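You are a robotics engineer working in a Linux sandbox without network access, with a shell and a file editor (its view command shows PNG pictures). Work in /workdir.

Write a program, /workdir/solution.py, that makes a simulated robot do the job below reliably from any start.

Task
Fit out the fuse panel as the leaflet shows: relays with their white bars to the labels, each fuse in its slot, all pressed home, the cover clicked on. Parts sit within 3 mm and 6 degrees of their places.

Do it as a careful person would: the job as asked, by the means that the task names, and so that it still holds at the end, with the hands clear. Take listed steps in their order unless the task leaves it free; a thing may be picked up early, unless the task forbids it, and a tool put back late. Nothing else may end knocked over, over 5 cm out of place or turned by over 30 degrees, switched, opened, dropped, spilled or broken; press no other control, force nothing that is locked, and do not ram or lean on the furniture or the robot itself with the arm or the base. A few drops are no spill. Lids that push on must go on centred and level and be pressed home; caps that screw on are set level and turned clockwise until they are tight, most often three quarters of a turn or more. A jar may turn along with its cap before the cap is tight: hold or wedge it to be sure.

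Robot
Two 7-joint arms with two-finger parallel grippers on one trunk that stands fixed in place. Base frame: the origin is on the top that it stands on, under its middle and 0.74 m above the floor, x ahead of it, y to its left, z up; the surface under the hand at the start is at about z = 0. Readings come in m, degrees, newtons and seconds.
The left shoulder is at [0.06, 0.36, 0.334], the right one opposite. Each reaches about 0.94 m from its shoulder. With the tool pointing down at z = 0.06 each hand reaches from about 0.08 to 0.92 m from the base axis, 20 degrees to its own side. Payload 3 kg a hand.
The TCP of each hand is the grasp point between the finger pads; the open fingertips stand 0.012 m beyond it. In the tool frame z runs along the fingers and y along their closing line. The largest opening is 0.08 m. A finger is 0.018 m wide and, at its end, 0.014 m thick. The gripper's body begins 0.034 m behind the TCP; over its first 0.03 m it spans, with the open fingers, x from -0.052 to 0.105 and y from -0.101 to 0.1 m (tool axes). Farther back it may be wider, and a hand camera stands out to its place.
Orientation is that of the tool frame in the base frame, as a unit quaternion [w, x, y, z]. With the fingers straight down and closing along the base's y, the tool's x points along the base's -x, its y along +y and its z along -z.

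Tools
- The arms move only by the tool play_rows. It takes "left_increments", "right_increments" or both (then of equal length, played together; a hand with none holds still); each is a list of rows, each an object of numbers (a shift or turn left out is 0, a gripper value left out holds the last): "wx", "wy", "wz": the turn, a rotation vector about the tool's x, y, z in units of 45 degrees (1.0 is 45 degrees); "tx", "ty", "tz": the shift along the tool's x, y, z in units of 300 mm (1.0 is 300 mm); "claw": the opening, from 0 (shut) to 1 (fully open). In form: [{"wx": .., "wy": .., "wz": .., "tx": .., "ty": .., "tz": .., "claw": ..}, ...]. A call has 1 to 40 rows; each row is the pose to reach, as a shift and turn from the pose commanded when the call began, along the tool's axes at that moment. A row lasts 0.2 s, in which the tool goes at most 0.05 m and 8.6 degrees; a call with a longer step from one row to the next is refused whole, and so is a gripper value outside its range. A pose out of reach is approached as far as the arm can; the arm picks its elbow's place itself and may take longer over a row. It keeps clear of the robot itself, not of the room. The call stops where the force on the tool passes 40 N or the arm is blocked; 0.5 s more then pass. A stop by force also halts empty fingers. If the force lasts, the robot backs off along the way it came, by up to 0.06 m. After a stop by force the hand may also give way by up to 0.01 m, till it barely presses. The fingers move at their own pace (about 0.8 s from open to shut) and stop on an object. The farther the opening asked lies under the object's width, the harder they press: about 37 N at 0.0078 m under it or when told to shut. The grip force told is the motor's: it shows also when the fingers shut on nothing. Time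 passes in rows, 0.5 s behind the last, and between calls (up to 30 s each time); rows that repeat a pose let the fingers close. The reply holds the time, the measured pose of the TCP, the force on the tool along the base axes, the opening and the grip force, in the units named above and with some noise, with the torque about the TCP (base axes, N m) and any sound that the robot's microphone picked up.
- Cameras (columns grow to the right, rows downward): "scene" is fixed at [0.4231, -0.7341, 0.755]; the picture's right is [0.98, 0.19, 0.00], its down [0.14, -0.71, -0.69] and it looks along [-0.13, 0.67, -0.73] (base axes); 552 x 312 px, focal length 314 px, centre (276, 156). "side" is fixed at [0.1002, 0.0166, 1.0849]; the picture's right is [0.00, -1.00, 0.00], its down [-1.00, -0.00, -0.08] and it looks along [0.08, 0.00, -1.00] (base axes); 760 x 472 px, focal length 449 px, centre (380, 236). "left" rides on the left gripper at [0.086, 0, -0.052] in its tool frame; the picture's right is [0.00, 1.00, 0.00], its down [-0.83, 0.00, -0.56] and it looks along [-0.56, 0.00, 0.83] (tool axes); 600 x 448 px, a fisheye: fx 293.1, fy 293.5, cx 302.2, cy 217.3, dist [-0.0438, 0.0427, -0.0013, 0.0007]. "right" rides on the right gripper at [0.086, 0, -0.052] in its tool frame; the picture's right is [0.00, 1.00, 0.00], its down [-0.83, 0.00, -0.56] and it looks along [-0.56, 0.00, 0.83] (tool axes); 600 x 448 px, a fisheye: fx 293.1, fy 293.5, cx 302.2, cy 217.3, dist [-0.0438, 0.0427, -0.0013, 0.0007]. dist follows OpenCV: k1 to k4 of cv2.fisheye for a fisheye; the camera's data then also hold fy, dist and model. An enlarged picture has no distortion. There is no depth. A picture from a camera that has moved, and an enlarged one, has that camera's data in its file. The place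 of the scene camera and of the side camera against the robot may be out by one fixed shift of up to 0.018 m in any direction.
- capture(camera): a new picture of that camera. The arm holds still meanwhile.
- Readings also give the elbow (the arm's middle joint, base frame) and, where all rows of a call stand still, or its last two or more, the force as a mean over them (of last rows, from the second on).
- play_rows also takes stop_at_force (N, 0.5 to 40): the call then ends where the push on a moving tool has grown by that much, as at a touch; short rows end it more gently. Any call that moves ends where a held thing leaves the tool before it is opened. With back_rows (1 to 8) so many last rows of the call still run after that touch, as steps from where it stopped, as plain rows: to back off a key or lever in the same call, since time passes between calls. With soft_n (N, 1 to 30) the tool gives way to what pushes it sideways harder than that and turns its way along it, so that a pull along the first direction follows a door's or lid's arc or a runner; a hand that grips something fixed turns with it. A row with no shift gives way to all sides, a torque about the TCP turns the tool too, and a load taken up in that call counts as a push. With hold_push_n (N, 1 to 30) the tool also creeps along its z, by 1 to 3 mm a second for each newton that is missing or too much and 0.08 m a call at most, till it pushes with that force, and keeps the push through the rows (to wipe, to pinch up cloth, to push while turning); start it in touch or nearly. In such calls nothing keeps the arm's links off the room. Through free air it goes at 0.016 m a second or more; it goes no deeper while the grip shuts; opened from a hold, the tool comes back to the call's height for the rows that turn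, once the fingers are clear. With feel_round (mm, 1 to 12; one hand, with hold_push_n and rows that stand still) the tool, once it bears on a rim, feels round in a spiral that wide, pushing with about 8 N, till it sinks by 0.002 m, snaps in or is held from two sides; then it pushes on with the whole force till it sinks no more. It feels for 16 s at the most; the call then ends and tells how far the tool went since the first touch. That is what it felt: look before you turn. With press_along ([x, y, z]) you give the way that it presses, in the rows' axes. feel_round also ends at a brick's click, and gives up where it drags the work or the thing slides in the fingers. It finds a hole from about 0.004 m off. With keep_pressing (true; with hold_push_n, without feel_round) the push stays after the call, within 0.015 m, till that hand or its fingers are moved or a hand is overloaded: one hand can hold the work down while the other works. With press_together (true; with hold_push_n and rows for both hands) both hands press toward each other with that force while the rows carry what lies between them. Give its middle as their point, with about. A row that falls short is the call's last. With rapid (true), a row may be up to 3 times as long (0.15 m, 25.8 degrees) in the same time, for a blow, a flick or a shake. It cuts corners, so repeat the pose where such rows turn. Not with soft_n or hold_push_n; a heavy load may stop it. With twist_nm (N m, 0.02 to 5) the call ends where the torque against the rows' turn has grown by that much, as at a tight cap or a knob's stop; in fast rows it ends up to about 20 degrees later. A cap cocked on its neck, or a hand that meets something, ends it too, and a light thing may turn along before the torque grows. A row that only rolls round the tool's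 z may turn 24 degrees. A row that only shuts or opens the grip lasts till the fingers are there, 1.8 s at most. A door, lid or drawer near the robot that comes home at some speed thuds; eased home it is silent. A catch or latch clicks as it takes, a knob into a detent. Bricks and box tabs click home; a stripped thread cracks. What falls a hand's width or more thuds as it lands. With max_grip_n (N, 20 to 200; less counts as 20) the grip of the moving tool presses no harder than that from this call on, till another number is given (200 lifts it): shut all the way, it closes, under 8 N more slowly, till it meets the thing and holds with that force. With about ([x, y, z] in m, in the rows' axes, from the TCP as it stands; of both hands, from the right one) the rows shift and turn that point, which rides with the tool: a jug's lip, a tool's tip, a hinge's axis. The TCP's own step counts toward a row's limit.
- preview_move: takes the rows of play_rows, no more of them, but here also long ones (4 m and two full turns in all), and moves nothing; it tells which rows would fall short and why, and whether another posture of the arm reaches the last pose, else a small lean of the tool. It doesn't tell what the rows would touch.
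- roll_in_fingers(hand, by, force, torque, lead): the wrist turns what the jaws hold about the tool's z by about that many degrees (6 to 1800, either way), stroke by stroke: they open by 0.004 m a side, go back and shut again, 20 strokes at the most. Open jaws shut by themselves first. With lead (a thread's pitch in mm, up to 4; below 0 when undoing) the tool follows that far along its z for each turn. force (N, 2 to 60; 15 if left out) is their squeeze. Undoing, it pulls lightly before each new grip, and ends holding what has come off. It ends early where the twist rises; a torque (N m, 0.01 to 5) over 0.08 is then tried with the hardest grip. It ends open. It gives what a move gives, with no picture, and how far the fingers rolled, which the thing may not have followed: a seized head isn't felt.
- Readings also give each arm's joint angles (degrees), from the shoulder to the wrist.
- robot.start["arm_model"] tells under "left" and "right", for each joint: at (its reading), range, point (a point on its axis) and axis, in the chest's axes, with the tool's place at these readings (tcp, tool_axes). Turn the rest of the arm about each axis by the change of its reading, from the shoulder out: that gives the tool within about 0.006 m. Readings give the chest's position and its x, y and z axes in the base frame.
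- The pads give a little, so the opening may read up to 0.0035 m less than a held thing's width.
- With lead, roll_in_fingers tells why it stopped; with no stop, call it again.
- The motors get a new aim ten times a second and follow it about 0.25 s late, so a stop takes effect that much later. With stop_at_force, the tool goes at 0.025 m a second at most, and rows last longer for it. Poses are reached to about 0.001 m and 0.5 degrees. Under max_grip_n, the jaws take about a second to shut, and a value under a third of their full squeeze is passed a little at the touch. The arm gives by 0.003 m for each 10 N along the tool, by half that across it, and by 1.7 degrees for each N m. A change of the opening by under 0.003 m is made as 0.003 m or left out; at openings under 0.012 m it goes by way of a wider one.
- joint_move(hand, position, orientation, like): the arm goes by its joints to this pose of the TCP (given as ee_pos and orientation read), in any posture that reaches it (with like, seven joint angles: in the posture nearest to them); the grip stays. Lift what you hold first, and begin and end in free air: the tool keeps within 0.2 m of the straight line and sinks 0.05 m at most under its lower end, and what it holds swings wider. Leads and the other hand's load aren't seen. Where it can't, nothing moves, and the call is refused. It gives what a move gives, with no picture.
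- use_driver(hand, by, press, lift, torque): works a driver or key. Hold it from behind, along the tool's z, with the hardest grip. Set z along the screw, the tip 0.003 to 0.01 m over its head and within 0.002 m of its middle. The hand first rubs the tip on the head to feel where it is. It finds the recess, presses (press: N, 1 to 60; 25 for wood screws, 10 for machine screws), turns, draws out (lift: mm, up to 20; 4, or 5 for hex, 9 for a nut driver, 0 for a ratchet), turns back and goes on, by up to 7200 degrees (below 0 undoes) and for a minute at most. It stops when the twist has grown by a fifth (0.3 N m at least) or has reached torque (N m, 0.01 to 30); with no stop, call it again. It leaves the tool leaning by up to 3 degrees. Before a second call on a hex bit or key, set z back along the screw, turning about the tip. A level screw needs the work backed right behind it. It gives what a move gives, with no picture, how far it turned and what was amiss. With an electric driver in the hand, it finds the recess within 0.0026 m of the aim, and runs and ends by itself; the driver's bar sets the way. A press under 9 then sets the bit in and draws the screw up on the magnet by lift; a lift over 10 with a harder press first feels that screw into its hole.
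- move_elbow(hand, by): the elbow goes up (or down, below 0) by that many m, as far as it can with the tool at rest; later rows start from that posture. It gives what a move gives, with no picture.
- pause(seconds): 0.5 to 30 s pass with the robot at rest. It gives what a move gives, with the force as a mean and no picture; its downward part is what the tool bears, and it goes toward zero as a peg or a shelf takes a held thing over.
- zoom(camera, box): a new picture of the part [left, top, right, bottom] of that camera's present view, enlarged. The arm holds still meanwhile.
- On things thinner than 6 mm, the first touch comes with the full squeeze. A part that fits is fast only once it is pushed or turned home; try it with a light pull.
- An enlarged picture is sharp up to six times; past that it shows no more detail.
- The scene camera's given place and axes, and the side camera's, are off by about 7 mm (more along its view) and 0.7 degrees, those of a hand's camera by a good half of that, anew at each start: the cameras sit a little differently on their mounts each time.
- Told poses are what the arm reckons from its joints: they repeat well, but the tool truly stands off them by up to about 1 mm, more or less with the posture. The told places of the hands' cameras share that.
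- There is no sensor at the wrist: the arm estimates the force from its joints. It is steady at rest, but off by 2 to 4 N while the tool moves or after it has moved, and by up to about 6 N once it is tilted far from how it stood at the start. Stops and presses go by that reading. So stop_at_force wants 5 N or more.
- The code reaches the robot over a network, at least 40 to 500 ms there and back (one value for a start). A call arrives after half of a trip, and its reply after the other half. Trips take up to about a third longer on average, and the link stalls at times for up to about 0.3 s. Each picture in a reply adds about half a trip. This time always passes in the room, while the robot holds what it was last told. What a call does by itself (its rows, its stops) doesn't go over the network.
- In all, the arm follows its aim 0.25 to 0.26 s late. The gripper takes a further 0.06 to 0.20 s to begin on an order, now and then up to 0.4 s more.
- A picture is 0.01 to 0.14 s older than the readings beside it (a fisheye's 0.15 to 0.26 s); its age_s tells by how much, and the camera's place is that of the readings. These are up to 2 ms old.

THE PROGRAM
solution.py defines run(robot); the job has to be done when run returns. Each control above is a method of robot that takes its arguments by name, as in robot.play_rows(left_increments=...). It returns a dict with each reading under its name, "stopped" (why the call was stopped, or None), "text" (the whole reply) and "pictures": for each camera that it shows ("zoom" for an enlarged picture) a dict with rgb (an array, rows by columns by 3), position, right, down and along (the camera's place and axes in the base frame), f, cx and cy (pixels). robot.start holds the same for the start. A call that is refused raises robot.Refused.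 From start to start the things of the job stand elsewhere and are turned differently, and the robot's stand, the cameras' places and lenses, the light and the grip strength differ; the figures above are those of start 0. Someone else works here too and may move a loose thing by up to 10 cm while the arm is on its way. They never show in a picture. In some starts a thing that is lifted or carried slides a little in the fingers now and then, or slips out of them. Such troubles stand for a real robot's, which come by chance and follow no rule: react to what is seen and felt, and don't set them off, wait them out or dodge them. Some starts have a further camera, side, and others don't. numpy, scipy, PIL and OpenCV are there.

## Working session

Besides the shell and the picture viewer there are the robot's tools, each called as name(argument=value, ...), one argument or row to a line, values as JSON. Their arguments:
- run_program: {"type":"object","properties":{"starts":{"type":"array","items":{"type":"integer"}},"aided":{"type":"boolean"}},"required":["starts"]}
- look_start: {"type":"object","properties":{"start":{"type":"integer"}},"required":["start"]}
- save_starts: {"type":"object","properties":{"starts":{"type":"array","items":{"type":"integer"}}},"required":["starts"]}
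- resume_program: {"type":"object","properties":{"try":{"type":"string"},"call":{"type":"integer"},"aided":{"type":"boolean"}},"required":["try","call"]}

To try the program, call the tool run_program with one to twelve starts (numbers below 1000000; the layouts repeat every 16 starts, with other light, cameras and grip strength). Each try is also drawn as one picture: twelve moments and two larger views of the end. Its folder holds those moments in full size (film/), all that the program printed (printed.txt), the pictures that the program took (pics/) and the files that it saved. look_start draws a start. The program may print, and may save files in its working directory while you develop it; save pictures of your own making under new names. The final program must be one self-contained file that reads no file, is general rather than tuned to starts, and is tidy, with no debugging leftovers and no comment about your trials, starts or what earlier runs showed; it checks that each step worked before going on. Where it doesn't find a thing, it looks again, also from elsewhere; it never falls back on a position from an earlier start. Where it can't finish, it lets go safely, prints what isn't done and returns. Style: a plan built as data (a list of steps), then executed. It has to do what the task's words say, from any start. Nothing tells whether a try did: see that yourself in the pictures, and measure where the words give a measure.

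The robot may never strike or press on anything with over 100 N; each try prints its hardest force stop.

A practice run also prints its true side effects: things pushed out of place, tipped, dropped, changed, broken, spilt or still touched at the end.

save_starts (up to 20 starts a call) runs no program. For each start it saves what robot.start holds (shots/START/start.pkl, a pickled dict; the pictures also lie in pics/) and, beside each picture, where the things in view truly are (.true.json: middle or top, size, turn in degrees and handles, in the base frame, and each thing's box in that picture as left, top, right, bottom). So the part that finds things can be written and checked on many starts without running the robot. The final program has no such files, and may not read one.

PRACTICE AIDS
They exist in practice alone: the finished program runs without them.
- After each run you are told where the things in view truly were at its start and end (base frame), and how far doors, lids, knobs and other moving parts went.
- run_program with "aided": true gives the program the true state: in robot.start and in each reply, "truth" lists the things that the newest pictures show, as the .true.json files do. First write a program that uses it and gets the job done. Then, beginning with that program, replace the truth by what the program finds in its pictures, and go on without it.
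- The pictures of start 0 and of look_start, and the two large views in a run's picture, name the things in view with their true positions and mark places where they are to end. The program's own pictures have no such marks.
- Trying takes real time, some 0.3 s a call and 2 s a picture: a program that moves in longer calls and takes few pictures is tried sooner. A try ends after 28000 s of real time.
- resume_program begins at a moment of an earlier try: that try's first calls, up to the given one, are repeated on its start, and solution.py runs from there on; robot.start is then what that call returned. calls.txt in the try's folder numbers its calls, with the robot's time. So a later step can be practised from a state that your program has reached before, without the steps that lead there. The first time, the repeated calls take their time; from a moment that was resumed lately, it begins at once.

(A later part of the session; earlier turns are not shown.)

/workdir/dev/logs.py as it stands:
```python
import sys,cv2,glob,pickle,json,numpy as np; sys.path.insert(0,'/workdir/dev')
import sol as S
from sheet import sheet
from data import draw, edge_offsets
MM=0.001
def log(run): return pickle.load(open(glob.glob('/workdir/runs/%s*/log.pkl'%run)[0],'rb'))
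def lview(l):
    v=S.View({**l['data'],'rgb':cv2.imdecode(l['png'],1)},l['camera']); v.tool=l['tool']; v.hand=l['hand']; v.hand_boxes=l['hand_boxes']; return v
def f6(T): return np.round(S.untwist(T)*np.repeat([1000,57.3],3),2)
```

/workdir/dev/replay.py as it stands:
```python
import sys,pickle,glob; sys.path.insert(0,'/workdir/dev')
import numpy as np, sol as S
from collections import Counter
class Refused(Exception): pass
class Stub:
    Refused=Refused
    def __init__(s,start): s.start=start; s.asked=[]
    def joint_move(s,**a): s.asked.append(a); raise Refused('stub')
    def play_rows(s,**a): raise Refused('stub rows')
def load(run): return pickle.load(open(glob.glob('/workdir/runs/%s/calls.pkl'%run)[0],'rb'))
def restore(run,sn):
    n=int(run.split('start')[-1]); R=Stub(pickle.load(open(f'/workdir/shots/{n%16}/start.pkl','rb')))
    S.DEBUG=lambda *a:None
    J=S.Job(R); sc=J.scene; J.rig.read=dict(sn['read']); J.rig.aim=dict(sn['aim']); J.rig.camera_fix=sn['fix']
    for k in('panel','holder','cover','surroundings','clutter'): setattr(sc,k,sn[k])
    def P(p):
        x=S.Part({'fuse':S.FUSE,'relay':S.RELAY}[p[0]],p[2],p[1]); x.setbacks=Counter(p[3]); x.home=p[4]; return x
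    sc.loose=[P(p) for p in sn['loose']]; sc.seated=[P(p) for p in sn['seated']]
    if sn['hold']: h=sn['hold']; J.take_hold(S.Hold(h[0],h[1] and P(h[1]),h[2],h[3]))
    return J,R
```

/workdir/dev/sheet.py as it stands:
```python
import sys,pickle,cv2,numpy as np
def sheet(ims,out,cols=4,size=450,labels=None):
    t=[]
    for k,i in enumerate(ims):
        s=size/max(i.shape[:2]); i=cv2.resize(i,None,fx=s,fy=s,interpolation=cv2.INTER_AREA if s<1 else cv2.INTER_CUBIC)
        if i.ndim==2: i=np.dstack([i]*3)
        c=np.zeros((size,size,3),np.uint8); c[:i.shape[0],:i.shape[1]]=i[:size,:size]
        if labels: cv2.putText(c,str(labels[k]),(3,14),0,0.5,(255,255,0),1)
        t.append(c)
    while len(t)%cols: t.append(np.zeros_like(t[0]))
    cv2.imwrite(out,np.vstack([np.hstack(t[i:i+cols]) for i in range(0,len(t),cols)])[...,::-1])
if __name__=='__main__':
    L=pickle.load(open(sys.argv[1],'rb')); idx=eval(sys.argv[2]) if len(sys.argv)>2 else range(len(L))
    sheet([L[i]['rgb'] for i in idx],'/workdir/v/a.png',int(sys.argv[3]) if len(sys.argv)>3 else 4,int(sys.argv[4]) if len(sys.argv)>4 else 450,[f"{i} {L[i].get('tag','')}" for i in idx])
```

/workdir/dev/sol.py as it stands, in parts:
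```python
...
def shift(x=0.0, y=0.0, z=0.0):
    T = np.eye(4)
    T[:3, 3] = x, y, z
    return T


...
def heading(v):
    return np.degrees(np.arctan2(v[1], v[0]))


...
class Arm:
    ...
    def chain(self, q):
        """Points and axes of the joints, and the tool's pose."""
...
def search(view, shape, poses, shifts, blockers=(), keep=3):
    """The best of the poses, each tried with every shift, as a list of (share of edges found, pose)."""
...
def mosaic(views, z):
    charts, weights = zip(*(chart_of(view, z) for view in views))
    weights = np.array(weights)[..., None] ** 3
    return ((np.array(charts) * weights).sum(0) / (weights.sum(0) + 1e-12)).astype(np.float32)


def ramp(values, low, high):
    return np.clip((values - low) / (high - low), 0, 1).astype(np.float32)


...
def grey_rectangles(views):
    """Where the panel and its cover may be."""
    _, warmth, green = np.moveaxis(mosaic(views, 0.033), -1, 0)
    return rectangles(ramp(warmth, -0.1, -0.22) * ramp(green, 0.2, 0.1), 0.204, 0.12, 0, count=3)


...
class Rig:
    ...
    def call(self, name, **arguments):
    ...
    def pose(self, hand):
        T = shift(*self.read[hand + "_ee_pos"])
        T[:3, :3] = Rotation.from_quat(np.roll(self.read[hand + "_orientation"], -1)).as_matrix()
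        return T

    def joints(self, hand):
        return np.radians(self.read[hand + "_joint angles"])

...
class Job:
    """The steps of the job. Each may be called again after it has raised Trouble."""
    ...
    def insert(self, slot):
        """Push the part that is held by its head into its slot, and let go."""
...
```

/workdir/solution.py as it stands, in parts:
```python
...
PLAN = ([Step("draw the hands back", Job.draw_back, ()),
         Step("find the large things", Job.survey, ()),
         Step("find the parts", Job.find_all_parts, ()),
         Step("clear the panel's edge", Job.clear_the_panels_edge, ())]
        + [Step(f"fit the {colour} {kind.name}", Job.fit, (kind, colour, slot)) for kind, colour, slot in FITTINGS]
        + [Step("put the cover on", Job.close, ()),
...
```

run_program(
  starts=[0],
)

```text
start 0: the program ran to its end; ended at 107 s after 62 calls; force stops 0; side effects: none; picture: runs/014_start0/film.png
truly, at the start (base frame, m): blue fuse middle [0.168, -0.083, 0.004], turned 174.0 degrees; green fuse middle [0.199, 0.115, 0.004], turned 119.0 degrees; yellow fuse middle [0.499, 0.202, 0.004], turned -14.0 degrees; red fuse middle [0.158, 0.213, 0.004], turned -62.0 degrees; orange fuse middle [0.458, -0.006, 0.004], turned 40.0 degrees; yellow fuse middle [0.451, 0.263, 0.004], turned -114.0 degrees; blue fuse middle [0.495, 0.139, 0.004], turned 134.0 degrees; green fuse middle [0.4, 0.056, 0.004], turned 0.0 degrees; grey relay middle [0.285, 0.352, 0.014], turned -101.0 degrees; grey relay middle [0.208, -0.145, 0.014], turned 11.0 degrees; brown relay middle [0.212, 0.049, 0.014], turned -169.0 degrees; clear fuse panel cover middle [0.287, -0.35, 0.03], turned 120.0 degrees; fuse panel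 leaflet middle [0.646, 0.052, 0.133], turned -94.0 degrees; wooden fuse holder middle [0.335, 0.18, 0.009], turned -90.0 degrees; green scrap tray middle [0.32, 0.475, 0.018], turned -90.0 degrees
truly, at the end (base frame, m): blue fuse middle [0.168, -0.083, 0.004], turned 174.0 degrees; green fuse middle [0.199, 0.115, 0.004], turned 119.0 degrees; yellow fuse middle [0.499, 0.202, 0.004], turned -14.0 degrees; red fuse middle [0.158, 0.213, 0.004], turned -62.0 degrees; orange fuse middle [0.458, -0.006, 0.004], turned 40.0 degrees; yellow fuse middle [0.451, 0.263, 0.004], turned -114.0 degrees; blue fuse middle [0.495, 0.139, 0.004], turned 134.0 degrees; green fuse middle [0.4, 0.056, 0.004], turned 0.0 degrees; grey relay middle [0.285, 0.352, 0.014], turned -101.0 degrees; grey relay middle [0.208, -0.145, 0.014], turned 11.0 degrees; brown relay middle [0.212, 0.049, 0.014], turned -169.0 degrees; clear fuse panel cover middle [0.287, -0.35, 0.03], turned 120.0 degrees; red filter cover middle [0.28, 0.62, 0.052], turned -90.0 degrees; dirty paper filter middle [0.415, 0.61, 0.028], turned -90.0 degrees; green scrap tray middle [0.32, 0.475, 0.018], turned -90.0 degrees; air cleaner leaflet middle [0.624, 0.76, 0.133], turned -90.0 degrees
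39 -40 2 151 1 69 -83) None
  ok True right (11 6 30 128 -21 38 -19) -> (12 6 29 128 -21 38 -19) None
  preview 15 right hand would fall short: row 15 (row 15: the arm would meet the other arm; short by 0.025 m and 2.0 degrees; no clear posture reaches the last pose from here; it does with the tool turned by [4.0, -14.0, 0.0] degrees about the base axes)
  NO True right (36 32 47 124 -38 39 3) [0.12 0.19 0.11] ed: it found no way there; nothing moved
  ok True right (17 12 34 127 -25 38 -14) -> (18 12 33 127 -25 38 -13) None
  ok True right (24 19 38 126 -30 38 -8) -> (23 19 39 126 -29 38 -8) None
  ok True right (30 26 43 125 -34 39 -2) -> (31 25 42 125 -33 39 -3) None
  ok True right (34 29 45 124 -36 39 1) -> (34 29 44 124 -36 39 1) None
  NO True right (36 32 47 124 -38 39 3) [0.12 0.19 0.11] ed: it found no way there; nothing moved
  preview 2 right hand would fall short: row 1, 2 (row 1: the arm would meet the other arm; short by 0.013 m and 1.0 degrees; no clear posture reaches the last pose from here; it does with the tool turned by [4.0, -14.0, 0.0] degrees about the base axes)
  slide None ['right hand out of reach, approached as far as the arm can: row 1 (row 1: the arm would meet the other arm; short by 0.013 m and 1.0 degrees)'] (35 30 45 124 -36 39 0) [0.1559, 0.1889, 0.1167] [0.1961, -0.194, 0.5799]
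case left (19, 28, 47, 124, -32, 41, -182) (53, 43, 24, 90, -31, 38, -148)
  ok True right (-61 -43 21 151 15 71 -95) -> (-57 -42 18 151 13 70 -93) None
  ok True left (19 28 47 124 -32 41 -182) -> (19 28 47 124 -32 41 -181) None
  preview 7 every row is in reach
  NO True left (53 43 24 90 -31 38 -148) [ 0.28 -0.35  0.15] ed: it found no way there; nothing moved
  ok True left (28 32 41 115 -32 40 -174) -> (26 33 43 115 -33 41 -173) None
  ok True left (36 36 36 107 -32 40 -165) -> (35 36 37 107 -32 40 -165) None
  ok True left (44 39 30 98 -31 39 -156) -> (44 40 31 99 -33 39 -156) None
  NO True left (50 42 26 93 -31 38 -151) [ 0.29 -0.33  0.15] ed: it found no way there; nothing moved
  preview 2 every row is in reach
  slide None [] (35 54 50 87 -57 49 -137) [0.2842, -0.3525, 0.1546] [0.2599, 0.145, 0.4769]
case left (6, 22, 72, 133, -47, 60, -109) (38, 36, 42, 113, -35, 44, -102)
  ok True right (24 -62 -46 148 -40 86 -44) -> (24 -62 -46 148 -40 86 -44) None
  ok True left (6 22 72 133 -47 60 -109) -> (6 21 71 133 -46 60 -110) None
  preview 6 every row is in reach
  ok True left (38 36 42 113 -35 44 -102) -> (38 36 42 113 -35 44 -102) None
```

```bash
cd /workdir && cut -c1-420 runs/014_start0/printed.txt | head -40; ls runs/014_start0/pics
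```

```text
case right (-12, 20, 51, 138, -30, 32, 70) (-27, 48, 65, 134, -74, 1, 4)
  ok True left (27 -64 -48 147 -42 88 -42) -> (24 -61 -47 147 -40 86 -44) None
  ok True right (-12 20 51 138 -30 32 70) -> (-10 19 49 138 -28 31 69) None
  preview 15 every row is in reach
  ok True right (-27 48 65 134 -74 1 4) -> (-27 49 66 134 -75 2 5) None
case right (-12, 20, 51, 138, -30, 32, 70) (-49, 41, 82, 155, -4, -2, -64)
  ok True left (-38 -40 2 151 1 69 -83) -> (-39 -40 3 151 1 69 -84) None
  ok True right (-12 20 51 138 -30 32 70) -> (-9 19 49 138 -28 32 68) None
  preview 15 every row is in reach
  ok True right (-49 41 82 155 -4 -2 -64) -> (-49 41 81 155 -7 -2 -62) None
case right (11, 6, 30, 128, -21, 38, -19) (36, 32, 47, 124, -38, 39, 3)
  ok True left (-38 -40 2 151 1 69 -83) -> (-39 -40 2 151 1 69 -83) None
  ok True right (11 6 30 128 -21 38 -19) -> (12 6 29 128 -21 38 -19) None
  preview 15 right hand would fall short: row 15 (row 15: the arm would meet the other arm; short by 0.025 m and 2.0 degrees; no clear posture reaches the last pose from here; it does with the tool turned by [4.0, -14.0, 0.0] degrees about the base axes)
  NO True right (36 32 47 124 -38 39 3) [0.12 0.19 0.11] ed: it found no way there; nothing moved
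  ok True right (17 12 34 127 -25 38 -14) -> (18 12 33 127 -25 38 -13) None
  ok True right (24 19 38 126 -30 38 -8) -> (23 19 39 126 -29 38 -8) None
  ok True right (30 26 43 125 -34 39 -2) -> (31 25 42 125 -33 39 -3) None
  ok True right (34 29 45 124 -36 39 1) -> (34 29 44 124 -36 39 1) None
  NO True right (36 32 47 124 -38 39 3) [0.12 0.19 0.11] ed: it found no way there; nothing moved
  preview 2 right hand would fall short: row 1, 2 (row 1: the arm would meet the other arm; short by 0.013 m and 1.0 degrees; no clear posture reaches the last pose from here; it does with the tool turned by [4.0, -14.0, 0.0] degrees about the base axes)
  slide None ['right hand out of reach, approached as far as the arm can: row 1 (row 1: the arm would meet the other arm; short by 0.013 m and 1.0 degrees)'] (35 30 45 124 -36 39 0) [0.1559, 0.1889, 0.1167] [0.1961, -0.194, 0.5799]
case left (19, 28, 47, 124, -32, 41, -182) (53, 43, 24, 90, -31, 38, -148)
  ok True right (-61 -43 21 151 15 71 -95) -> (-57 -42 18 151 13 70 -93) None
  ok True left (19 28 47 124 -32 41 -182) -> (19 28 47 124 -32 41 -181) None
  preview 7 every row is in reach
  NO True left (53 43 24 90 -31 38 -148) [ 0.28 -0.35  0.15] ed: it found no way there; nothing moved
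  ok True left (28 32 41 115 -32 40 -174) -> (26 33 43 115 -33 41 -173) None
  ok True left (36 36 36 107 -32 40 -165) -> (35 36 37 107 -32 40 -165) None
  ok True left (44 39 30 98 -31 39 -156) -> (44 40 31 99 -33 39 -156) None
  NO True left (50 42 26 93 -31 38 -151) [ 0.29 -0.33  0.15] ed: it found no way there; nothing moved
  preview 2 every row is in reach
  slide None [] (35 54 50 87 -57 49 -137) [0.2842, -0.3525, 0.1546] [0.2599, 0.145, 0.4769]
case left (6, 22, 72, 133, -47, 60, -109) (38, 36, 42, 113, -35, 44, -102)
  ok True right (24 -62 -46 148 -40 86 -44) -> (24 -62 -46 148 -40 86 -44) None
  ok True left (6 22 72 133 -47 60 -109) -> (6 21 71 133 -46 60 -110) None
  preview 6 every row is in reach
  ok True left (38 36 42 113 -35 44 -102) -> (38 36 42 113 -35 44 -102) None
000_left.json
000_left.png
000_right.json
000_right.png
000_scene.json
000_scene.png
000_side.json
000_side.png
045_left.json
045_left.png
046_scene.json
046_scene.png
063_right.json
063_right.png
064_scene.json
064_scene.png
```

```bash
cd /workdir && sed -n 100,112p runs/013_start36/calls.txt | cut -c1-330; grep -E "c(9[5-9]|10[0-9]) " runs/013_start36/log.txt | cut -c1-200 | uniq
```

```text
100 225.1 s joint_move
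101 225.1 s zoom
102 230.4 s joint_move
103 230.5 s zoom
104 240.8 s joint_move
105 242.2 s joint_move
106 244.5 s joint_move
107 248.2 s joint_move
108 251.2 s joint_move
109 253.6 s joint_move
110 255.8 s joint_move
111 258.2 s joint_move
112 260.5 s joint_move
 211.5 c97 #29 overview left
 211.5 c97 #30 overview left
 211.5 c97 #31 overview left
 211.5 c97 #32 overview right
 211.5 c97 #33 overview right
 216.3 c99 #34 flat (0.9843, [-0.53 0.88 -0.49 0.03 -0.02 0.38])
 225.1 c101 #35 identify (((0.15, relay), (0.24, relay)), (0.398, 0.812, 0.013), grey)
 230.4 c103 #36 identify (((0.63, relay), (0.82, relay)), (0.368, -0.043, 0.014), grey)
 230.4 c103 direct (the grey relay, left, 0.8369, 0.06133)
 244.5 c106 refused joint_move was refused: it found no way there; nothing moved
 248.2 c107 refused joint_move was refused: it found no way there; nothing moved
 248.2 c107 trouble fit the grey relay: no way for the left arm
 248.2 c107 direct (the grey relay, left, 1.693, 0.06133)
 248.2 c107 refused joint_move was refused: it found no way there; nothing moved
 248.2 c107 trouble fit the grey relay: no way for the left arm
 248.2 c107 direct (the grey relay, right, 2.456, 0.06133)
```

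```bash
cd /workdir/dev && cat > t_ref3.py <<'E'
from replay import *
run='013_start36'; calls,snap=load(run)
sn=[x for x in snap if 'no way' in x['info']][0]
J,R=restore(run,sn); J.rig.park=lambda h:None
st=S.PLAN[4]
try: st.action(J,*st.arguments)
except S.Trouble as e: print(e)
print(R.asked[0]); print(sn['read']['text']); print([(p[0],p[1],p[2][:3,3].round(3)) for p in sn['loose']]); print(sn['cover'][:3,3],sn['panel'][:3,3])
a=R.asked[0]
open('/workdir/solution.py','w').write('''
import numpy as np
A=%r
def run(robot):
    print(list(robot.start.keys()))
    def go(**k):
        a={**A,**k}; a={x:y for x,y in a.items() if y is not None}
        try: r=robot.joint_move(**a); print('ok',k,r['left_joint angles'],r['left_ee_pos']); return True
        except robot.Refused as e: print('NO',k,e); return False
    if go(): return
    for dz in (0.01,0.02,0.04,0.07,0.1):
        if go(position=(np.array(A['position'])+[0,0,dz]).tolist()): break
    robot.capture(camera='scene')
    go(); go(like=None)
    robot.capture(camera='scene')
'''%a)
E
OMP_NUM_THREADS=1 python3 t_ref3.py
```

```text
no way for the left arm
{'hand': 'left', 'position': [0.18266859962859472, -0.2354169797939653, 0.11784477697820561], 'orientation': [5.997923344250783e-17, 0.9795352175707754, -0.2012728435198688, -1.2324407178594672e-17], 'like': [37.86789213029556, 36.375748945085675, 42.478128760486705, 112.82946934913619, -34.97517385835895, 44.30963535108206, -102.36703079349206]}
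t: 248.2
left_ee_pos: [0.2085, -0.0914, 0.1711]
left_orientation: [-0.146, 0.925, -0.335, 0.103]
left_ft_force: [3.0, 0.9, -0.2]
left_moment: [-0.13, 0.33, 0.05]
left_opening: 0.0799
left_grip_force: 0.0
left_joint angles: [6.5, 21.8, 71.9, 133.3, -47.2, 59.9, -109.2]
left_elbow: [0.1908, 0.266, 0.6181]
right_ee_pos: [0.3299, -0.5594, 0.3599]
right_orientation: [-0.002, -0.382, 0.924, -0.001]
right_ft_force: [0.6, 0.0, -1.5]
right_moment: [0.02, 0.11, -0.04]
right_opening: 0.0
right_grip_force: 31.2
right_joint angles: [23.9, -61.9, -46.3, 148.0, -39.9, 85.8, -43.6]
right_elbow: [-0.146, -0.517, 0.5329]
chest position: [0.0, -0.0, 0.334]
chest axes: [[1.0, 0.0, 0.0], [0.0, 1.0, 0.0], [0.0, 0.0, 1.0]]
[('relay', 'brown', array([ 0.458, -0.115,  0.014])), ('fuse', 'green', array([ 0.51 , -0.034,  0.005])), ('fuse', 'blue', array([0.122, 0.064, 0.005])), ('fuse', 'green', array([0.517, 0.172, 0.004])), ('fuse', 'yellow', array([0.414, 0.204, 0.004])), ('fuse', 'blue', array([0.26 , 0.212, 0.004])), ('fuse', 'red', array([ 0.148, -0.073,  0.005])), ('fuse', 'yellow', array([ 0.082, -0.086,  0.004])), ('fuse', 'orange', array([0.322, 0.231, 0.004])), ('relay', 'grey', array([ 0.173, -0.231,  0.014])), ('relay', 'grey', array([ 0.368, -0.043,  0.014]))]
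[ 0.34941129 -0.52891506  0.043     ] [ 0.31057101 -0.16949345  0.033     ]
```

resume_program(
  try="013_start36",
  call=107,
)

```text
start 36: the program ran to its end; ended at 250 s after 6 calls; force stops 0; side effects: none; picture: runs/015_start36/film.png
truly, at the start (base frame, m): blue fuse middle [0.254, 0.208, 0.004], turned -148.0 degrees; green fuse middle [0.514, 0.164, 0.004], turned -112.0 degrees; yellow fuse middle [0.407, 0.203, 0.004], turned -2.0 degrees; red fuse middle [0.143, -0.078, 0.004], turned 41.0 degrees; orange fuse middle [0.327, 0.228, 0.004], turned -27.0 degrees; yellow fuse middle [0.079, -0.093, 0.004], turned -111.0 degrees; blue fuse middle [0.127, 0.065, 0.004], turned 33.0 degrees; green fuse middle [0.511, -0.041, 0.004], turned -82.0 degrees; grey relay middle [0.178, -0.235, 0.014], turned -24.0 degrees; grey relay middle [0.423, -0.039, 0.014], turned -77.0 degrees; brown relay middle [0.464, -0.115, 0.014], turned 5.0 degrees; clear fuse panel cover middle [0.351, -0.53, 0.03], turned -140.0 degrees; fuse panel leaflet middle [0.649, -0.167, 0.133], turned -92.0 degrees; wooden fuse holder middle [0.335, 0.08, 0.009], turned -90.0 degrees; green scrap tray middle [0.32, 0.375, 0.018], turned -90.0 degrees
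truly, at the end (base frame, m): blue fuse middle [0.254, 0.208, 0.004], turned -148.0 degrees; green fuse middle [0.514, 0.164, 0.004], turned -112.0 degrees; yellow fuse middle [0.407, 0.203, 0.004], turned -2.0 degrees; red fuse middle [0.143, -0.078, 0.004], turned 41.0 degrees; orange fuse middle [0.327, 0.228, 0.004], turned -27.0 degrees; yellow fuse middle [0.079, -0.093, 0.004], turned -111.0 degrees; blue fuse middle [0.127, 0.065, 0.004], turned 33.0 degrees; green fuse middle [0.511, -0.041, 0.004], turned -82.0 degrees; grey relay middle [0.178, -0.235, 0.014], turned -24.0 degrees; grey relay middle [0.373, -0.049, 0.014], turned -137.0 degrees; brown relay middle [0.464, -0.115, 0.014], turned 5.0 degrees; clear fuse panel cover middle [0.351, -0.53, 0.03], turned -140.0 degrees; wooden fuse holder middle [0.335, 0.08, 0.009], turned -90.0 degrees
['stopped', 'text', 't', 'left_ee_pos', 'left_orientation', 'left_ft_force', 'left_moment', 'left_opening', 'left_grip_force', 'left_joint angles', 'left_elbow', 'right_ee_pos', 'right_orientation', 'right_ft_force', 'right_moment', 'right_opening', 'right_grip_force', 'right_joint angles', 'right_elbow', 'chest position', 'chest axes', 'pictures', 'arm_model']
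NO {} it found no way there; nothing moved
ok {'position': [0.18266859962859472, -0.2354169797939653, 0.12784477697820562]} [37.0, 35.3, 43.5, 113.1, -34.2, 45.0, -102.9] [0.1828, -0.2352, 0.1278]
NO {} it found no way there; nothing moved
NO {'like': None} it found no way there; nothing moved
```

```bash
cd /workdir/dev && cat > t_ref3.py <<'E'
from replay import *
run=sys.argv[1]; calls,snap=load(run)
sn=[x for x in snap if 'no way' in x['info']][0]
J,R=restore(run,sn); J.rig.park=lambda h:None
st=S.PLAN[4]
try: st.action(J,*st.arguments)
except S.Trouble as e: print(e)
print(R.asked[0]); print(sn['read']['text']); print(sn['hold'])
a=R.asked[0]
open('/workdir/solution.py','w').write(open('sol.py').read()+'''
A=%r
def DEBUG(*a): pass
def run(robot):
    h=A['hand']; rig=Job(robot).rig
    def go(**k):
        a={**A,**k}; a={x:y for x,y in a.items() if y is not None}
        try: r=rig.call('joint_move',**a); rig.aim[h]=rig.pose(h); print('ok',k,r[h+'_joint angles'],r[h+'_ee_pos']); return True
        except Trouble as e: print('NO',k,e); return False
    T=shift(*A['position']); T[:3,:3]=Rotation.from_quat(np.roll(A['orientation'],-1)).as_matrix()
    def prev():
        rows=rig.rows(h,T,0.03); r=robot.preview_move(**{h+'_increments':rows}); print('  preview',len(rows),r['text'][:600])
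    prev()
    robot.capture(camera='scene')
    if go(): return
    q0=rig.joints(h); q1=np.radians(A['like'])
    for s in (0.1,0.25,0.5,0.75,0.9,1.0):
        q=q0+s*(q1-q0); X=rig.arm[h].chain(q[None])[2][0]
        go(position=X[:3,3].round(4).tolist(),orientation=np.roll(Rotation.from_matrix(X[:3,:3]).as_quat(),1).round(4).tolist(),like=np.degrees(q).round().tolist())
    prev()
    robot.capture(camera='scene')
    go(); go(like=None)
    robot.capture(camera='scene')
'''%a)
E
OMP_NUM_THREADS=1 python3 t_ref3.py 013_start33
```

```text
no way for the right arm
{'hand': 'right', 'position': [0.4032467407663728, 0.09401196691390612, 0.18880660958841086], 'orientation': [0.27498172652950664, -0.6516028997807048, 0.6548537732323838, 0.26639303060616676], 'like': [-26.79084717945939, 48.193373423805824, 64.6452466693672, 134.1520285865729, -73.97956062956506, 1.087929895539893, 4.113676486415334]}
t: 289.2
left_ee_pos: [0.3302, 0.5601, 0.3602]
left_orientation: [0.0, 0.383, 0.924, -0.002]
left_ft_force: [1.8, -0.7, 0.9]
left_moment: [0.02, 0.17, -0.02]
left_opening: 0.0
left_grip_force: 29.7
left_joint angles: [26.9, -64.5, -47.9, 147.4, -41.8, 88.0, -41.9]
left_elbow: [-0.1461, 0.5329, 0.52]
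right_ee_pos: [0.4241, -0.0344, 0.118]
right_orientation: [0.0, 0.055, 0.998, -0.003]
right_ft_force: [-2.0, -0.8, 0.8]
right_moment: [-0.05, -0.23, 0.16]
right_opening: 0.0272
right_grip_force: 43.8
right_joint angles: [-11.8, 20.2, 50.6, 138.3, -30.3, 32.4, 69.6]
right_elbow: [0.2279, -0.3301, 0.6121]
chest position: [-0.0001, -0.0002, 0.334]
chest axes: [[1.0, 0.0001, 0.0], [-0.0001, 1.0, 0.0], [0.0, 0.0, 1.0]]
('right', ('relay', 'grey', array([[-1.10279991e-01,  9.19620694e-04,  9.93900135e-01,
         4.34231464e-01],
       [-9.93859945e-01,  8.93826054e-03, -1.10283802e-01,
        -3.61890611e-02],
       [-8.98515762e-03, -9.99959630e-01, -7.17371222e-05,
         1.38539735e-02],
       [ 0.00000000e+00,  0.00000000e+00,  0.00000000e+00,
         1.00000000e+00]]), {('right', True): 0}, False), array([[ 4.02577856e-04,  2.88344474e-04, -9.99999877e-01,
        -1.01108258e-02],
       [-9.99915666e-01,  1.29808165e-02, -3.98801007e-04,
         0.00000000e+00],
       [ 1.29806999e-02,  9.99915704e-01,  2.93545946e-04,
         9.24527597e-03],
       [ 0.00000000e+00,  0.00000000e+00,  0.00000000e+00,
         1.00000000e+00]]), False)
```

resume_program(
  try="013_start33",
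  call=120,
)

```text
start 33: the program crashed; ended at 281 s after 0 calls; force stops 0; side effects: fb relay0 is still touched; picture: runs/016_start33/film.png
truly, at the start (base frame, m): blue fuse middle [0.479, 0.039, 0.004], turned -153.0 degrees; green fuse middle [0.301, 0.327, 0.004], turned 46.0 degrees; yellow fuse middle [0.385, 0.071, 0.004], turned -151.0 degrees; red fuse middle [0.402, 0.341, 0.004], turned -168.0 degrees; orange fuse middle [0.05, 0.192, 0.004], turned -7.0 degrees; yellow fuse middle [0.503, 0.148, 0.004], turned 20.0 degrees; blue fuse middle [0.402, 0.018, 0.004], turned 101.0 degrees; green fuse middle [0.498, 0.278, 0.004], turned 19.0 degrees; grey relay middle [0.429, -0.035, 0.014], turned 173.0 degrees; grey relay middle [0.423, -0.196, 0.014], turned -70.0 degrees; brown relay middle [0.097, 0.026, 0.014], turned 13.0 degrees; clear fuse panel cover middle [0.238, -0.318, 0.03], turned -52.0 degrees; fuse panel leaflet middle [0.644, 0.056, 0.133], turned -90.0 degrees; wooden fuse holder middle [0.335, 0.18, 0.009], turned -90.0 degrees; green scrap tray middle [0.32, 0.475, 0.018], turned -90.0 degrees
truly, at the end (base frame, m): blue fuse middle [0.479, 0.039, 0.004], turned -153.0 degrees; green fuse middle [0.301, 0.327, 0.004], turned 46.0 degrees; yellow fuse middle [0.384, 0.072, 0.004], turned 29.0 degrees; red fuse middle [0.402, 0.341, 0.004], turned -168.0 degrees; yellow fuse middle [0.503, 0.148, 0.004], turned 20.0 degrees; blue fuse middle [0.417, 0.053, 0.004], turned 135.0 degrees; green fuse middle [0.498, 0.278, 0.004], turned 19.0 degrees; grey relay middle [0.429, -0.035, 0.109], turned -41.0 degrees; grey relay middle [0.423, -0.196, 0.014], turned -70.0 degrees; brown relay middle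 [0.097, 0.026, 0.014], turned 13.0 degrees; clear fuse panel cover middle [0.238, -0.318, 0.03], turned -52.0 degrees; fuse panel leaflet middle [0.644, 0.056, 0.133], turned -90.0 degrees; wooden fuse holder middle [0.335, 0.18, 0.009], turned -90.0 degrees; red filter cover middle [0.28, 0.62, 0.052], turned -90.0 degrees; dirty paper filter middle [0.415, 0.61, 0.028], turned -90.0 degrees; green scrap tray middle [0.32, 0.475, 0.018], turned -90.0 degrees
Traceback (most recent call last):
  File "solution.py", line 1794, in run
    h=A['hand']; rig=Job(robot).rig
                     ~~~^^^^^^^
  File "solution.py", line 1298, in __init__
    self.scene = Scene(robot)
                 ~~~~~^^^^^^^
  File "solution.py", line 977, in __init__
    self.rig = Rig(robot, self.boxes)
               ~~~^^^^^^^^^^^^^^^^^^^
  File "solution.py", line 688, in __init__
    self.lens = {h: robot.start["pictures"][h] for h in HANDS}
                    ~~~~~~~~~~~~~~~~~~~~~~~^^^
KeyError: 'left'
```

```bash
cd /workdir && sed -i "s/    h=A\['hand'\]; rig=Job(robot).rig/    robot.start['pictures']={'left':None,'right':None}; h=A['hand']; rig=Job(robot).rig/" solution.py && tail -22 solution.py | head -5 | cut -c1-200
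```

```text
A={'hand': 'right', 'position': [0.4032467407663728, 0.09401196691390612, 0.18880660958841086], 'orientation': [0.27498172652950664, -0.6516028997807048, 0.6548537732323838, 0.26639303060616676], 'lik
def DEBUG(*a): pass
def run(robot):
    robot.start['pictures']={'left':None,'right':None}; h=A['hand']; rig=Job(robot).rig
    def go(**k):
```

resume_program(
  try="013_start33",
  call=120,
)

```text
start 33: the program ran to its end; ended at 292 s after 14 calls; force stops 0; side effects: fb relay0 is still touched; picture: runs/017_start33/film.png
truly, at the start (base frame, m): blue fuse middle [0.479, 0.039, 0.004], turned -153.0 degrees; green fuse middle [0.301, 0.327, 0.004], turned 46.0 degrees; yellow fuse middle [0.385, 0.071, 0.004], turned -151.0 degrees; red fuse middle [0.402, 0.341, 0.004], turned -168.0 degrees; orange fuse middle [0.05, 0.192, 0.004], turned -7.0 degrees; yellow fuse middle [0.503, 0.148, 0.004], turned 20.0 degrees; blue fuse middle [0.402, 0.018, 0.004], turned 101.0 degrees; green fuse middle [0.498, 0.278, 0.004], turned 19.0 degrees; grey relay middle [0.429, -0.035, 0.014], turned 173.0 degrees; grey relay middle [0.423, -0.196, 0.014], turned -70.0 degrees; brown relay middle [0.097, 0.026, 0.014], turned 13.0 degrees; clear fuse panel cover middle [0.238, -0.318, 0.03], turned -52.0 degrees; fuse panel leaflet middle [0.644, 0.056, 0.133], turned -90.0 degrees; wooden fuse holder middle [0.335, 0.18, 0.009], turned -90.0 degrees; green scrap tray middle [0.32, 0.475, 0.018], turned -90.0 degrees
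truly, at the end (base frame, m): blue fuse middle [0.479, 0.039, 0.004], turned -153.0 degrees; green fuse middle [0.301, 0.327, 0.004], turned 46.0 degrees; yellow fuse middle [0.384, 0.072, 0.004], turned 29.0 degrees; red fuse middle [0.402, 0.341, 0.004], turned -168.0 degrees; orange fuse middle [0.05, 0.192, 0.004], turned -7.0 degrees; yellow fuse middle [0.503, 0.148, 0.004], turned 20.0 degrees; blue fuse middle [0.417, 0.053, 0.004], turned 135.0 degrees; green fuse middle [0.498, 0.278, 0.004], turned 19.0 degrees; grey relay middle [0.404, 0.102, 0.187], turned -91.0 degrees; grey relay middle [0.423, -0.196, 0.014], turned -70.0 degrees; brown relay middle [0.097, 0.026, 0.014], turned 13.0 degrees; clear fuse panel cover middle [0.238, -0.318, 0.03], turned -52.0 degrees; wooden fuse holder middle [0.335, 0.18, 0.009], turned -90.0 degrees; fuse panel leaflet middle [0.644, 0.056, 0.133], turned -90.0 degrees; red filter cover middle [0.28, 0.62, 0.052], turned -90.0 degrees; dirty paper filter middle [0.415, 0.61, 0.028], turned -90.0 degrees
  preview 15 every row is in reach
NO {} joint_move was refused: it found no way there; nothing moved
ok {'position': [0.4249, -0.0215, 0.1148], 'orientation': [0.0092, -0.0319, 0.999, 0.0291], 'like': [-13.0, 23.0, 52.0, 138.0, -34.0, 29.0, 63.0]} [-12.4, 22.3, 50.9, 138.5, -33.3, 28.0, 62.2] [0.4248, -0.0216, 0.1146]
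ok {'position': [0.4249, 0.0004, 0.1145], 'orientation': [0.0304, -0.1593, 0.984, 0.0734], 'like': [-16.0, 27.0, 54.0, 137.0, -41.0, 24.0, 53.0]} [-13.1, 25.6, 51.8, 137.9, -38.1, 22.9, 51.2] [0.4245, 0.0009, 0.1142]
ok {'position': [0.4205, 0.0373, 0.1251], 'orientation': [0.0851, -0.3573, 0.918, 0.1496], 'like': [-19.0, 34.0, 58.0, 136.0, -52.0, 16.0, 37.0]} [-18.4, 33.1, 56.6, 136.8, -49.5, 15.3, 34.9] [0.4205, 0.0368, 0.1249]
ok {'position': [0.4125, 0.0702, 0.1503], 'orientation': [0.1671, -0.5252, 0.8053, 0.2183], 'like': [-23.0, 41.0, 61.0, 135.0, -63.0, 9.0, 20.0]} [-22.1, 39.8, 60.2, 135.7, -59.9, 7.6, 18.5] [0.4128, 0.0706, 0.1506]
ok {'position': [0.4069, 0.0858, 0.1721], 'orientation': [0.2291, -0.6066, 0.7189, 0.2505], 'like': [-25.0, 45.0, 63.0, 135.0, -70.0, 4.0, 11.0]} [-24.5, 44.1, 62.2, 135.1, -67.2, 2.6, 8.9] [0.4069, 0.0856, 0.1715]
ok {'position': [0.4031, 0.0939, 0.189], 'orientation': [0.275, -0.6516, 0.6549, 0.2664], 'like': [-27.0, 48.0, 65.0, 134.0, -74.0, 1.0, 4.0]} [-26.5, 47.1, 64.3, 134.8, -70.5, 0.1, 1.4] [0.403, 0.0936, 0.1896]
  preview 1 every row is in reach
ok {} [-26.4, 47.1, 64.3, 134.8, -70.5, 0.1, 1.5] [0.4031, 0.0936, 0.1894]
ok {'like': None} [-26.4, 47.1, 64.3, 134.8, -70.5, 0.1, 1.5] [0.4031, 0.0936, 0.1893]
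```

```bash
cd /workdir && python3 - <<'E'
import sys,cv2; sys.path.insert(0,'dev')
from sheet import sheet
import glob
ims=[cv2.imread(f)[...,::-1] for f in ['start0/pics/000_scene.png','start0/pics/000_side.png']+sorted(glob.glob('runs/013_start48/d00[0-3]_overview.jpg'))]
sheet(ims,'v/a.png',3,600)
E
```

```text
(no output)
```

View /workdir/v/a.png

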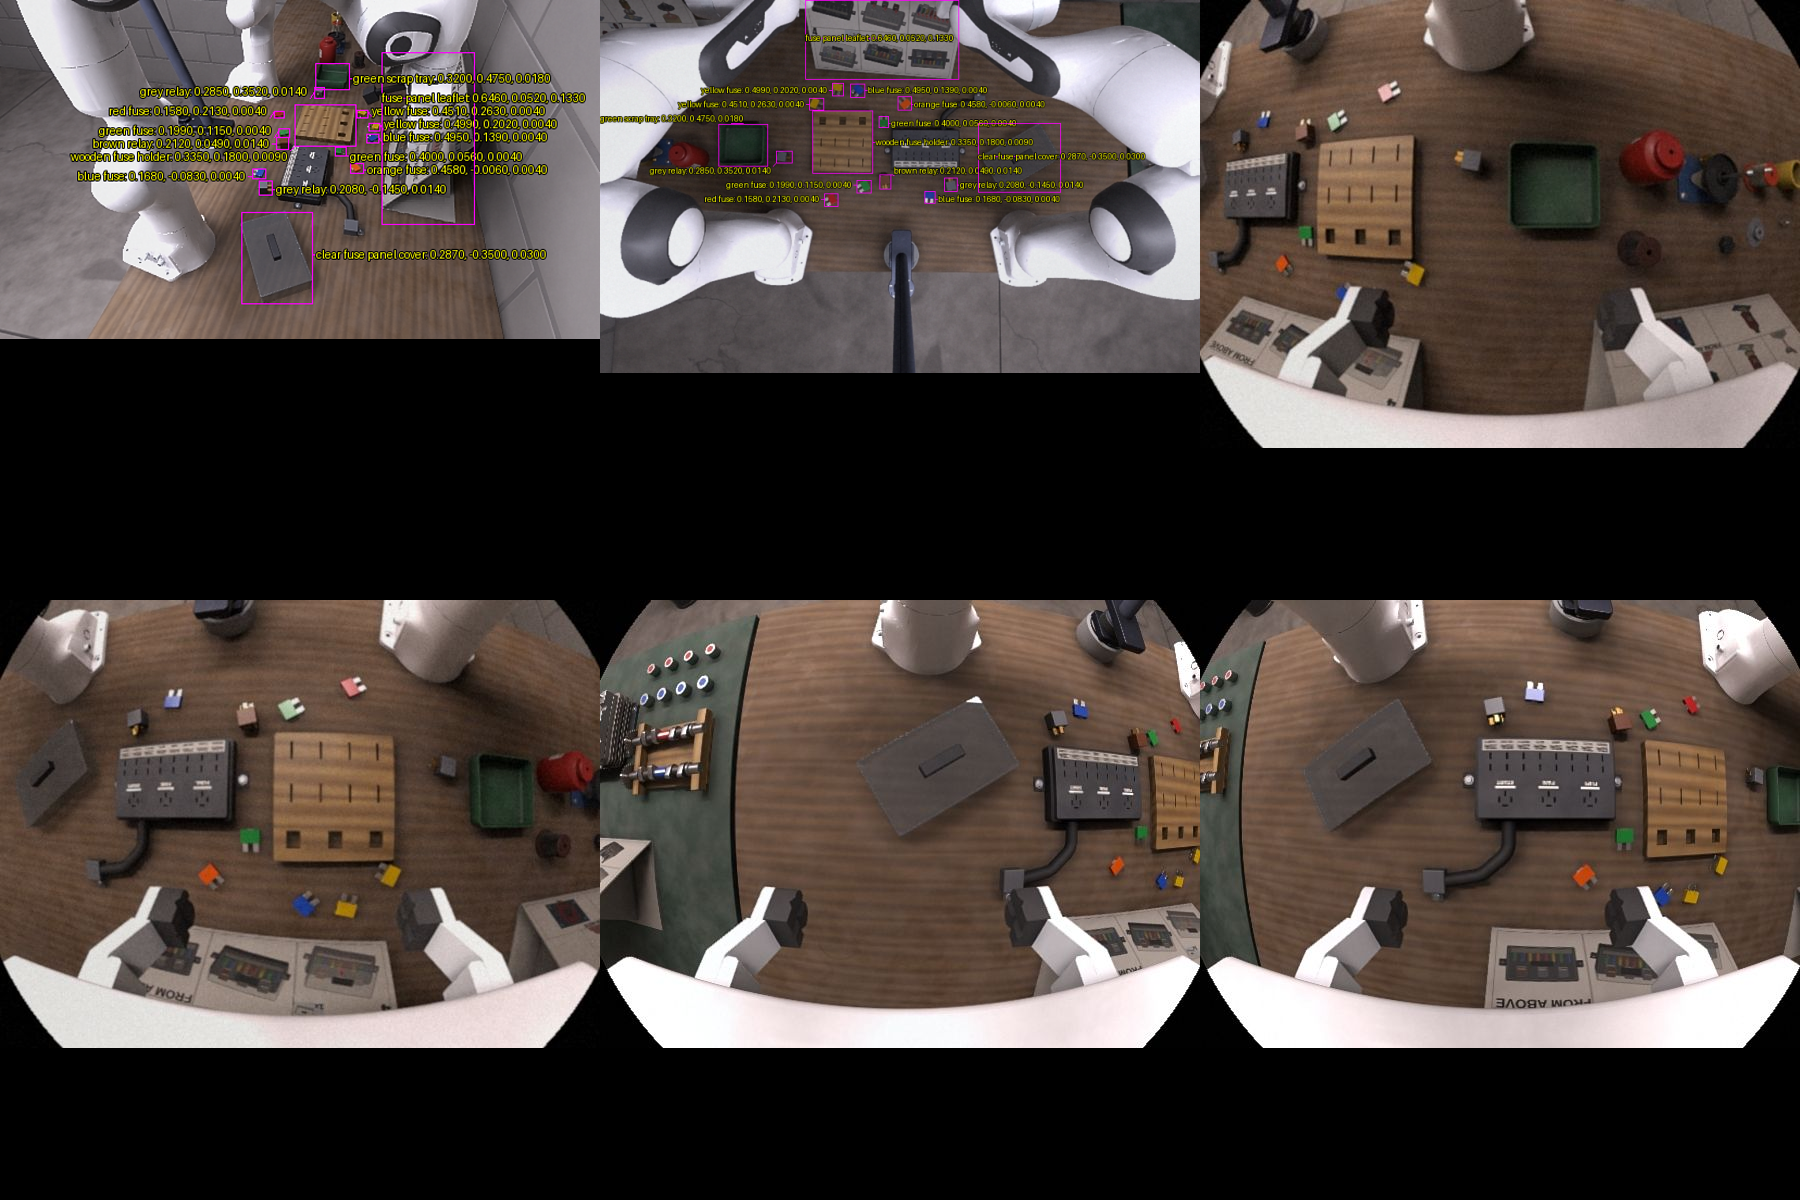

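```bash
cd /workdir/dev && cat > t_a.py <<'E'
from replay import *
from logs import log,lview,sheet,draw,f6
import re,cv2
for s in (33,34,35,36,38,39,40,42,44,45,47,48):
    calls,snap=load('013_start%d'%s)
    for k,(n,a,t) in enumerate(calls):
        m=re.search(r'stopped \((\w+) hand\): (the arm was blocked|the force)(.{0,30})',t)
        if m and n=='joint_move': print(s,k+1,m.group(2),m.group(3),re.search(m.group(1)+r'_ee_pos: (.*)',t).group(1),np.round(a['position'],2))
ims=[];lab=[]
for s in (33,38,39,42):
    L=log('013_start%d'%s); V=[lview(l) for l in L if l['tag']=='overview'][:4]
    G=S.grey_rectangles(V); print(s,[(g[:2,3].round(3).tolist(),round(S.heading(g[:3,0]))) for g in G])
    ims.append(V[1].rgb); lab.append(s)
    m=S.mosaic(V,0.033); _,w,g=np.moveaxis(m,-1,0); ims.append((S.ramp(w,-0.1,-0.22)*S.ramp(g,0.2,0.1)*255).astype(np.uint8)); lab.append('')
sheet(ims,'../v/a.png',4,480,lab)
E
OMP_NUM_THREADS=1 python3 t_a.py; head -30 ../runs/013_start33/calls.txt | tr '\n' ';'
```

```text
38 348 the arm was blocked  (hand on something outside);  [0.6746, 0.3284, 0.4316] [0.66 0.05 0.28]
38 418 the arm was blocked  (hand on something outside);  [0.6271, 0.2703, 0.3383] [0.64 0.21 0.28]
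39 166 the force  on the tool passed its limit  [0.6679, 0.444, 0.3935] [0.67 0.27 0.44]
39 167 the arm was blocked  (hand on something outside);  [0.6675, 0.4433, 0.3938] [0.56 0.1  0.27]
39 178 the arm was blocked ; the commanded pose is now th [0.6681, 0.4435, 0.3898] [0.49 0.05 0.12]
40 504 the arm was blocked  (arm near the robot's body);  [0.4143, 0.2789, 0.1279] [0.25 0.42 0.11]
42 58 the arm was blocked  (hand on something outside);  [0.5793, 0.1935, 0.3063] [0.57 0.09 0.28]
42 209 the arm was blocked  (hand on something outside);  [0.5611, 0.4789, 0.3274] [0.69 0.35 0.28]
42 212 the force  on the tool passed its limit  [0.6546, 0.3043, 0.3425] [0.67 0.31 0.37]
42 213 the force  on the tool passed its limit  [0.6611, 0.3044, 0.3368] [0.71 0.28 0.33]
42 214 the force  on the tool passed its limit  [0.6619, 0.3031, 0.3354] [0.75 0.27 0.29]
48 68 the force  on the tool passed its limit  [0.6287, 0.5363, 0.2882] [0.58 0.8  0.28]
33 [([0.233, -0.315], -51), ([0.309, -0.063], -90), ([-0.011, 0.005], 3)]
38 [([0.309, -0.271], -90), ([0.393, -0.591], 33), ([0.605, -0.303], -90)]
39 [([0.305, -0.491], 87), ([0.309, -0.171], -90), ([0.597, -0.263], -87)]
42 [([0.201, -0.611], -57), ([0.261, -0.271], -90), ([-0.019, 0.001], 0)]
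1 0.8 s play_rows;2 2.1 s play_rows;3 3.4 s play_rows;4 5.5 s play_rows;5 7.7 s joint_move;6 9.5 s joint_move;7 9.7 s capture;8 12.3 s joint_move;9 12.5 s capture;10 16.5 s joint_move;11 18.9 s joint_move;12 19.3 s capture;13 21.1 s joint_move;14 21.3 s capture;15 26.2 s joint_move;16 28.9 s joint_move;17 29.1 s zoom;18 30.2 s zoom;19 33.6 s joint_move;20 35.7 s joint_move;21 35.9 s capture;22 38.5 s joint_move;23 38.7 s capture;24 41.7 s joint_move;25 41.9 s capture;26 44.2 s joint_move;27 46.6 s joint_move;28 46.8 s capture;29 48.8 s joint_move;30 48.9 s capture;
```

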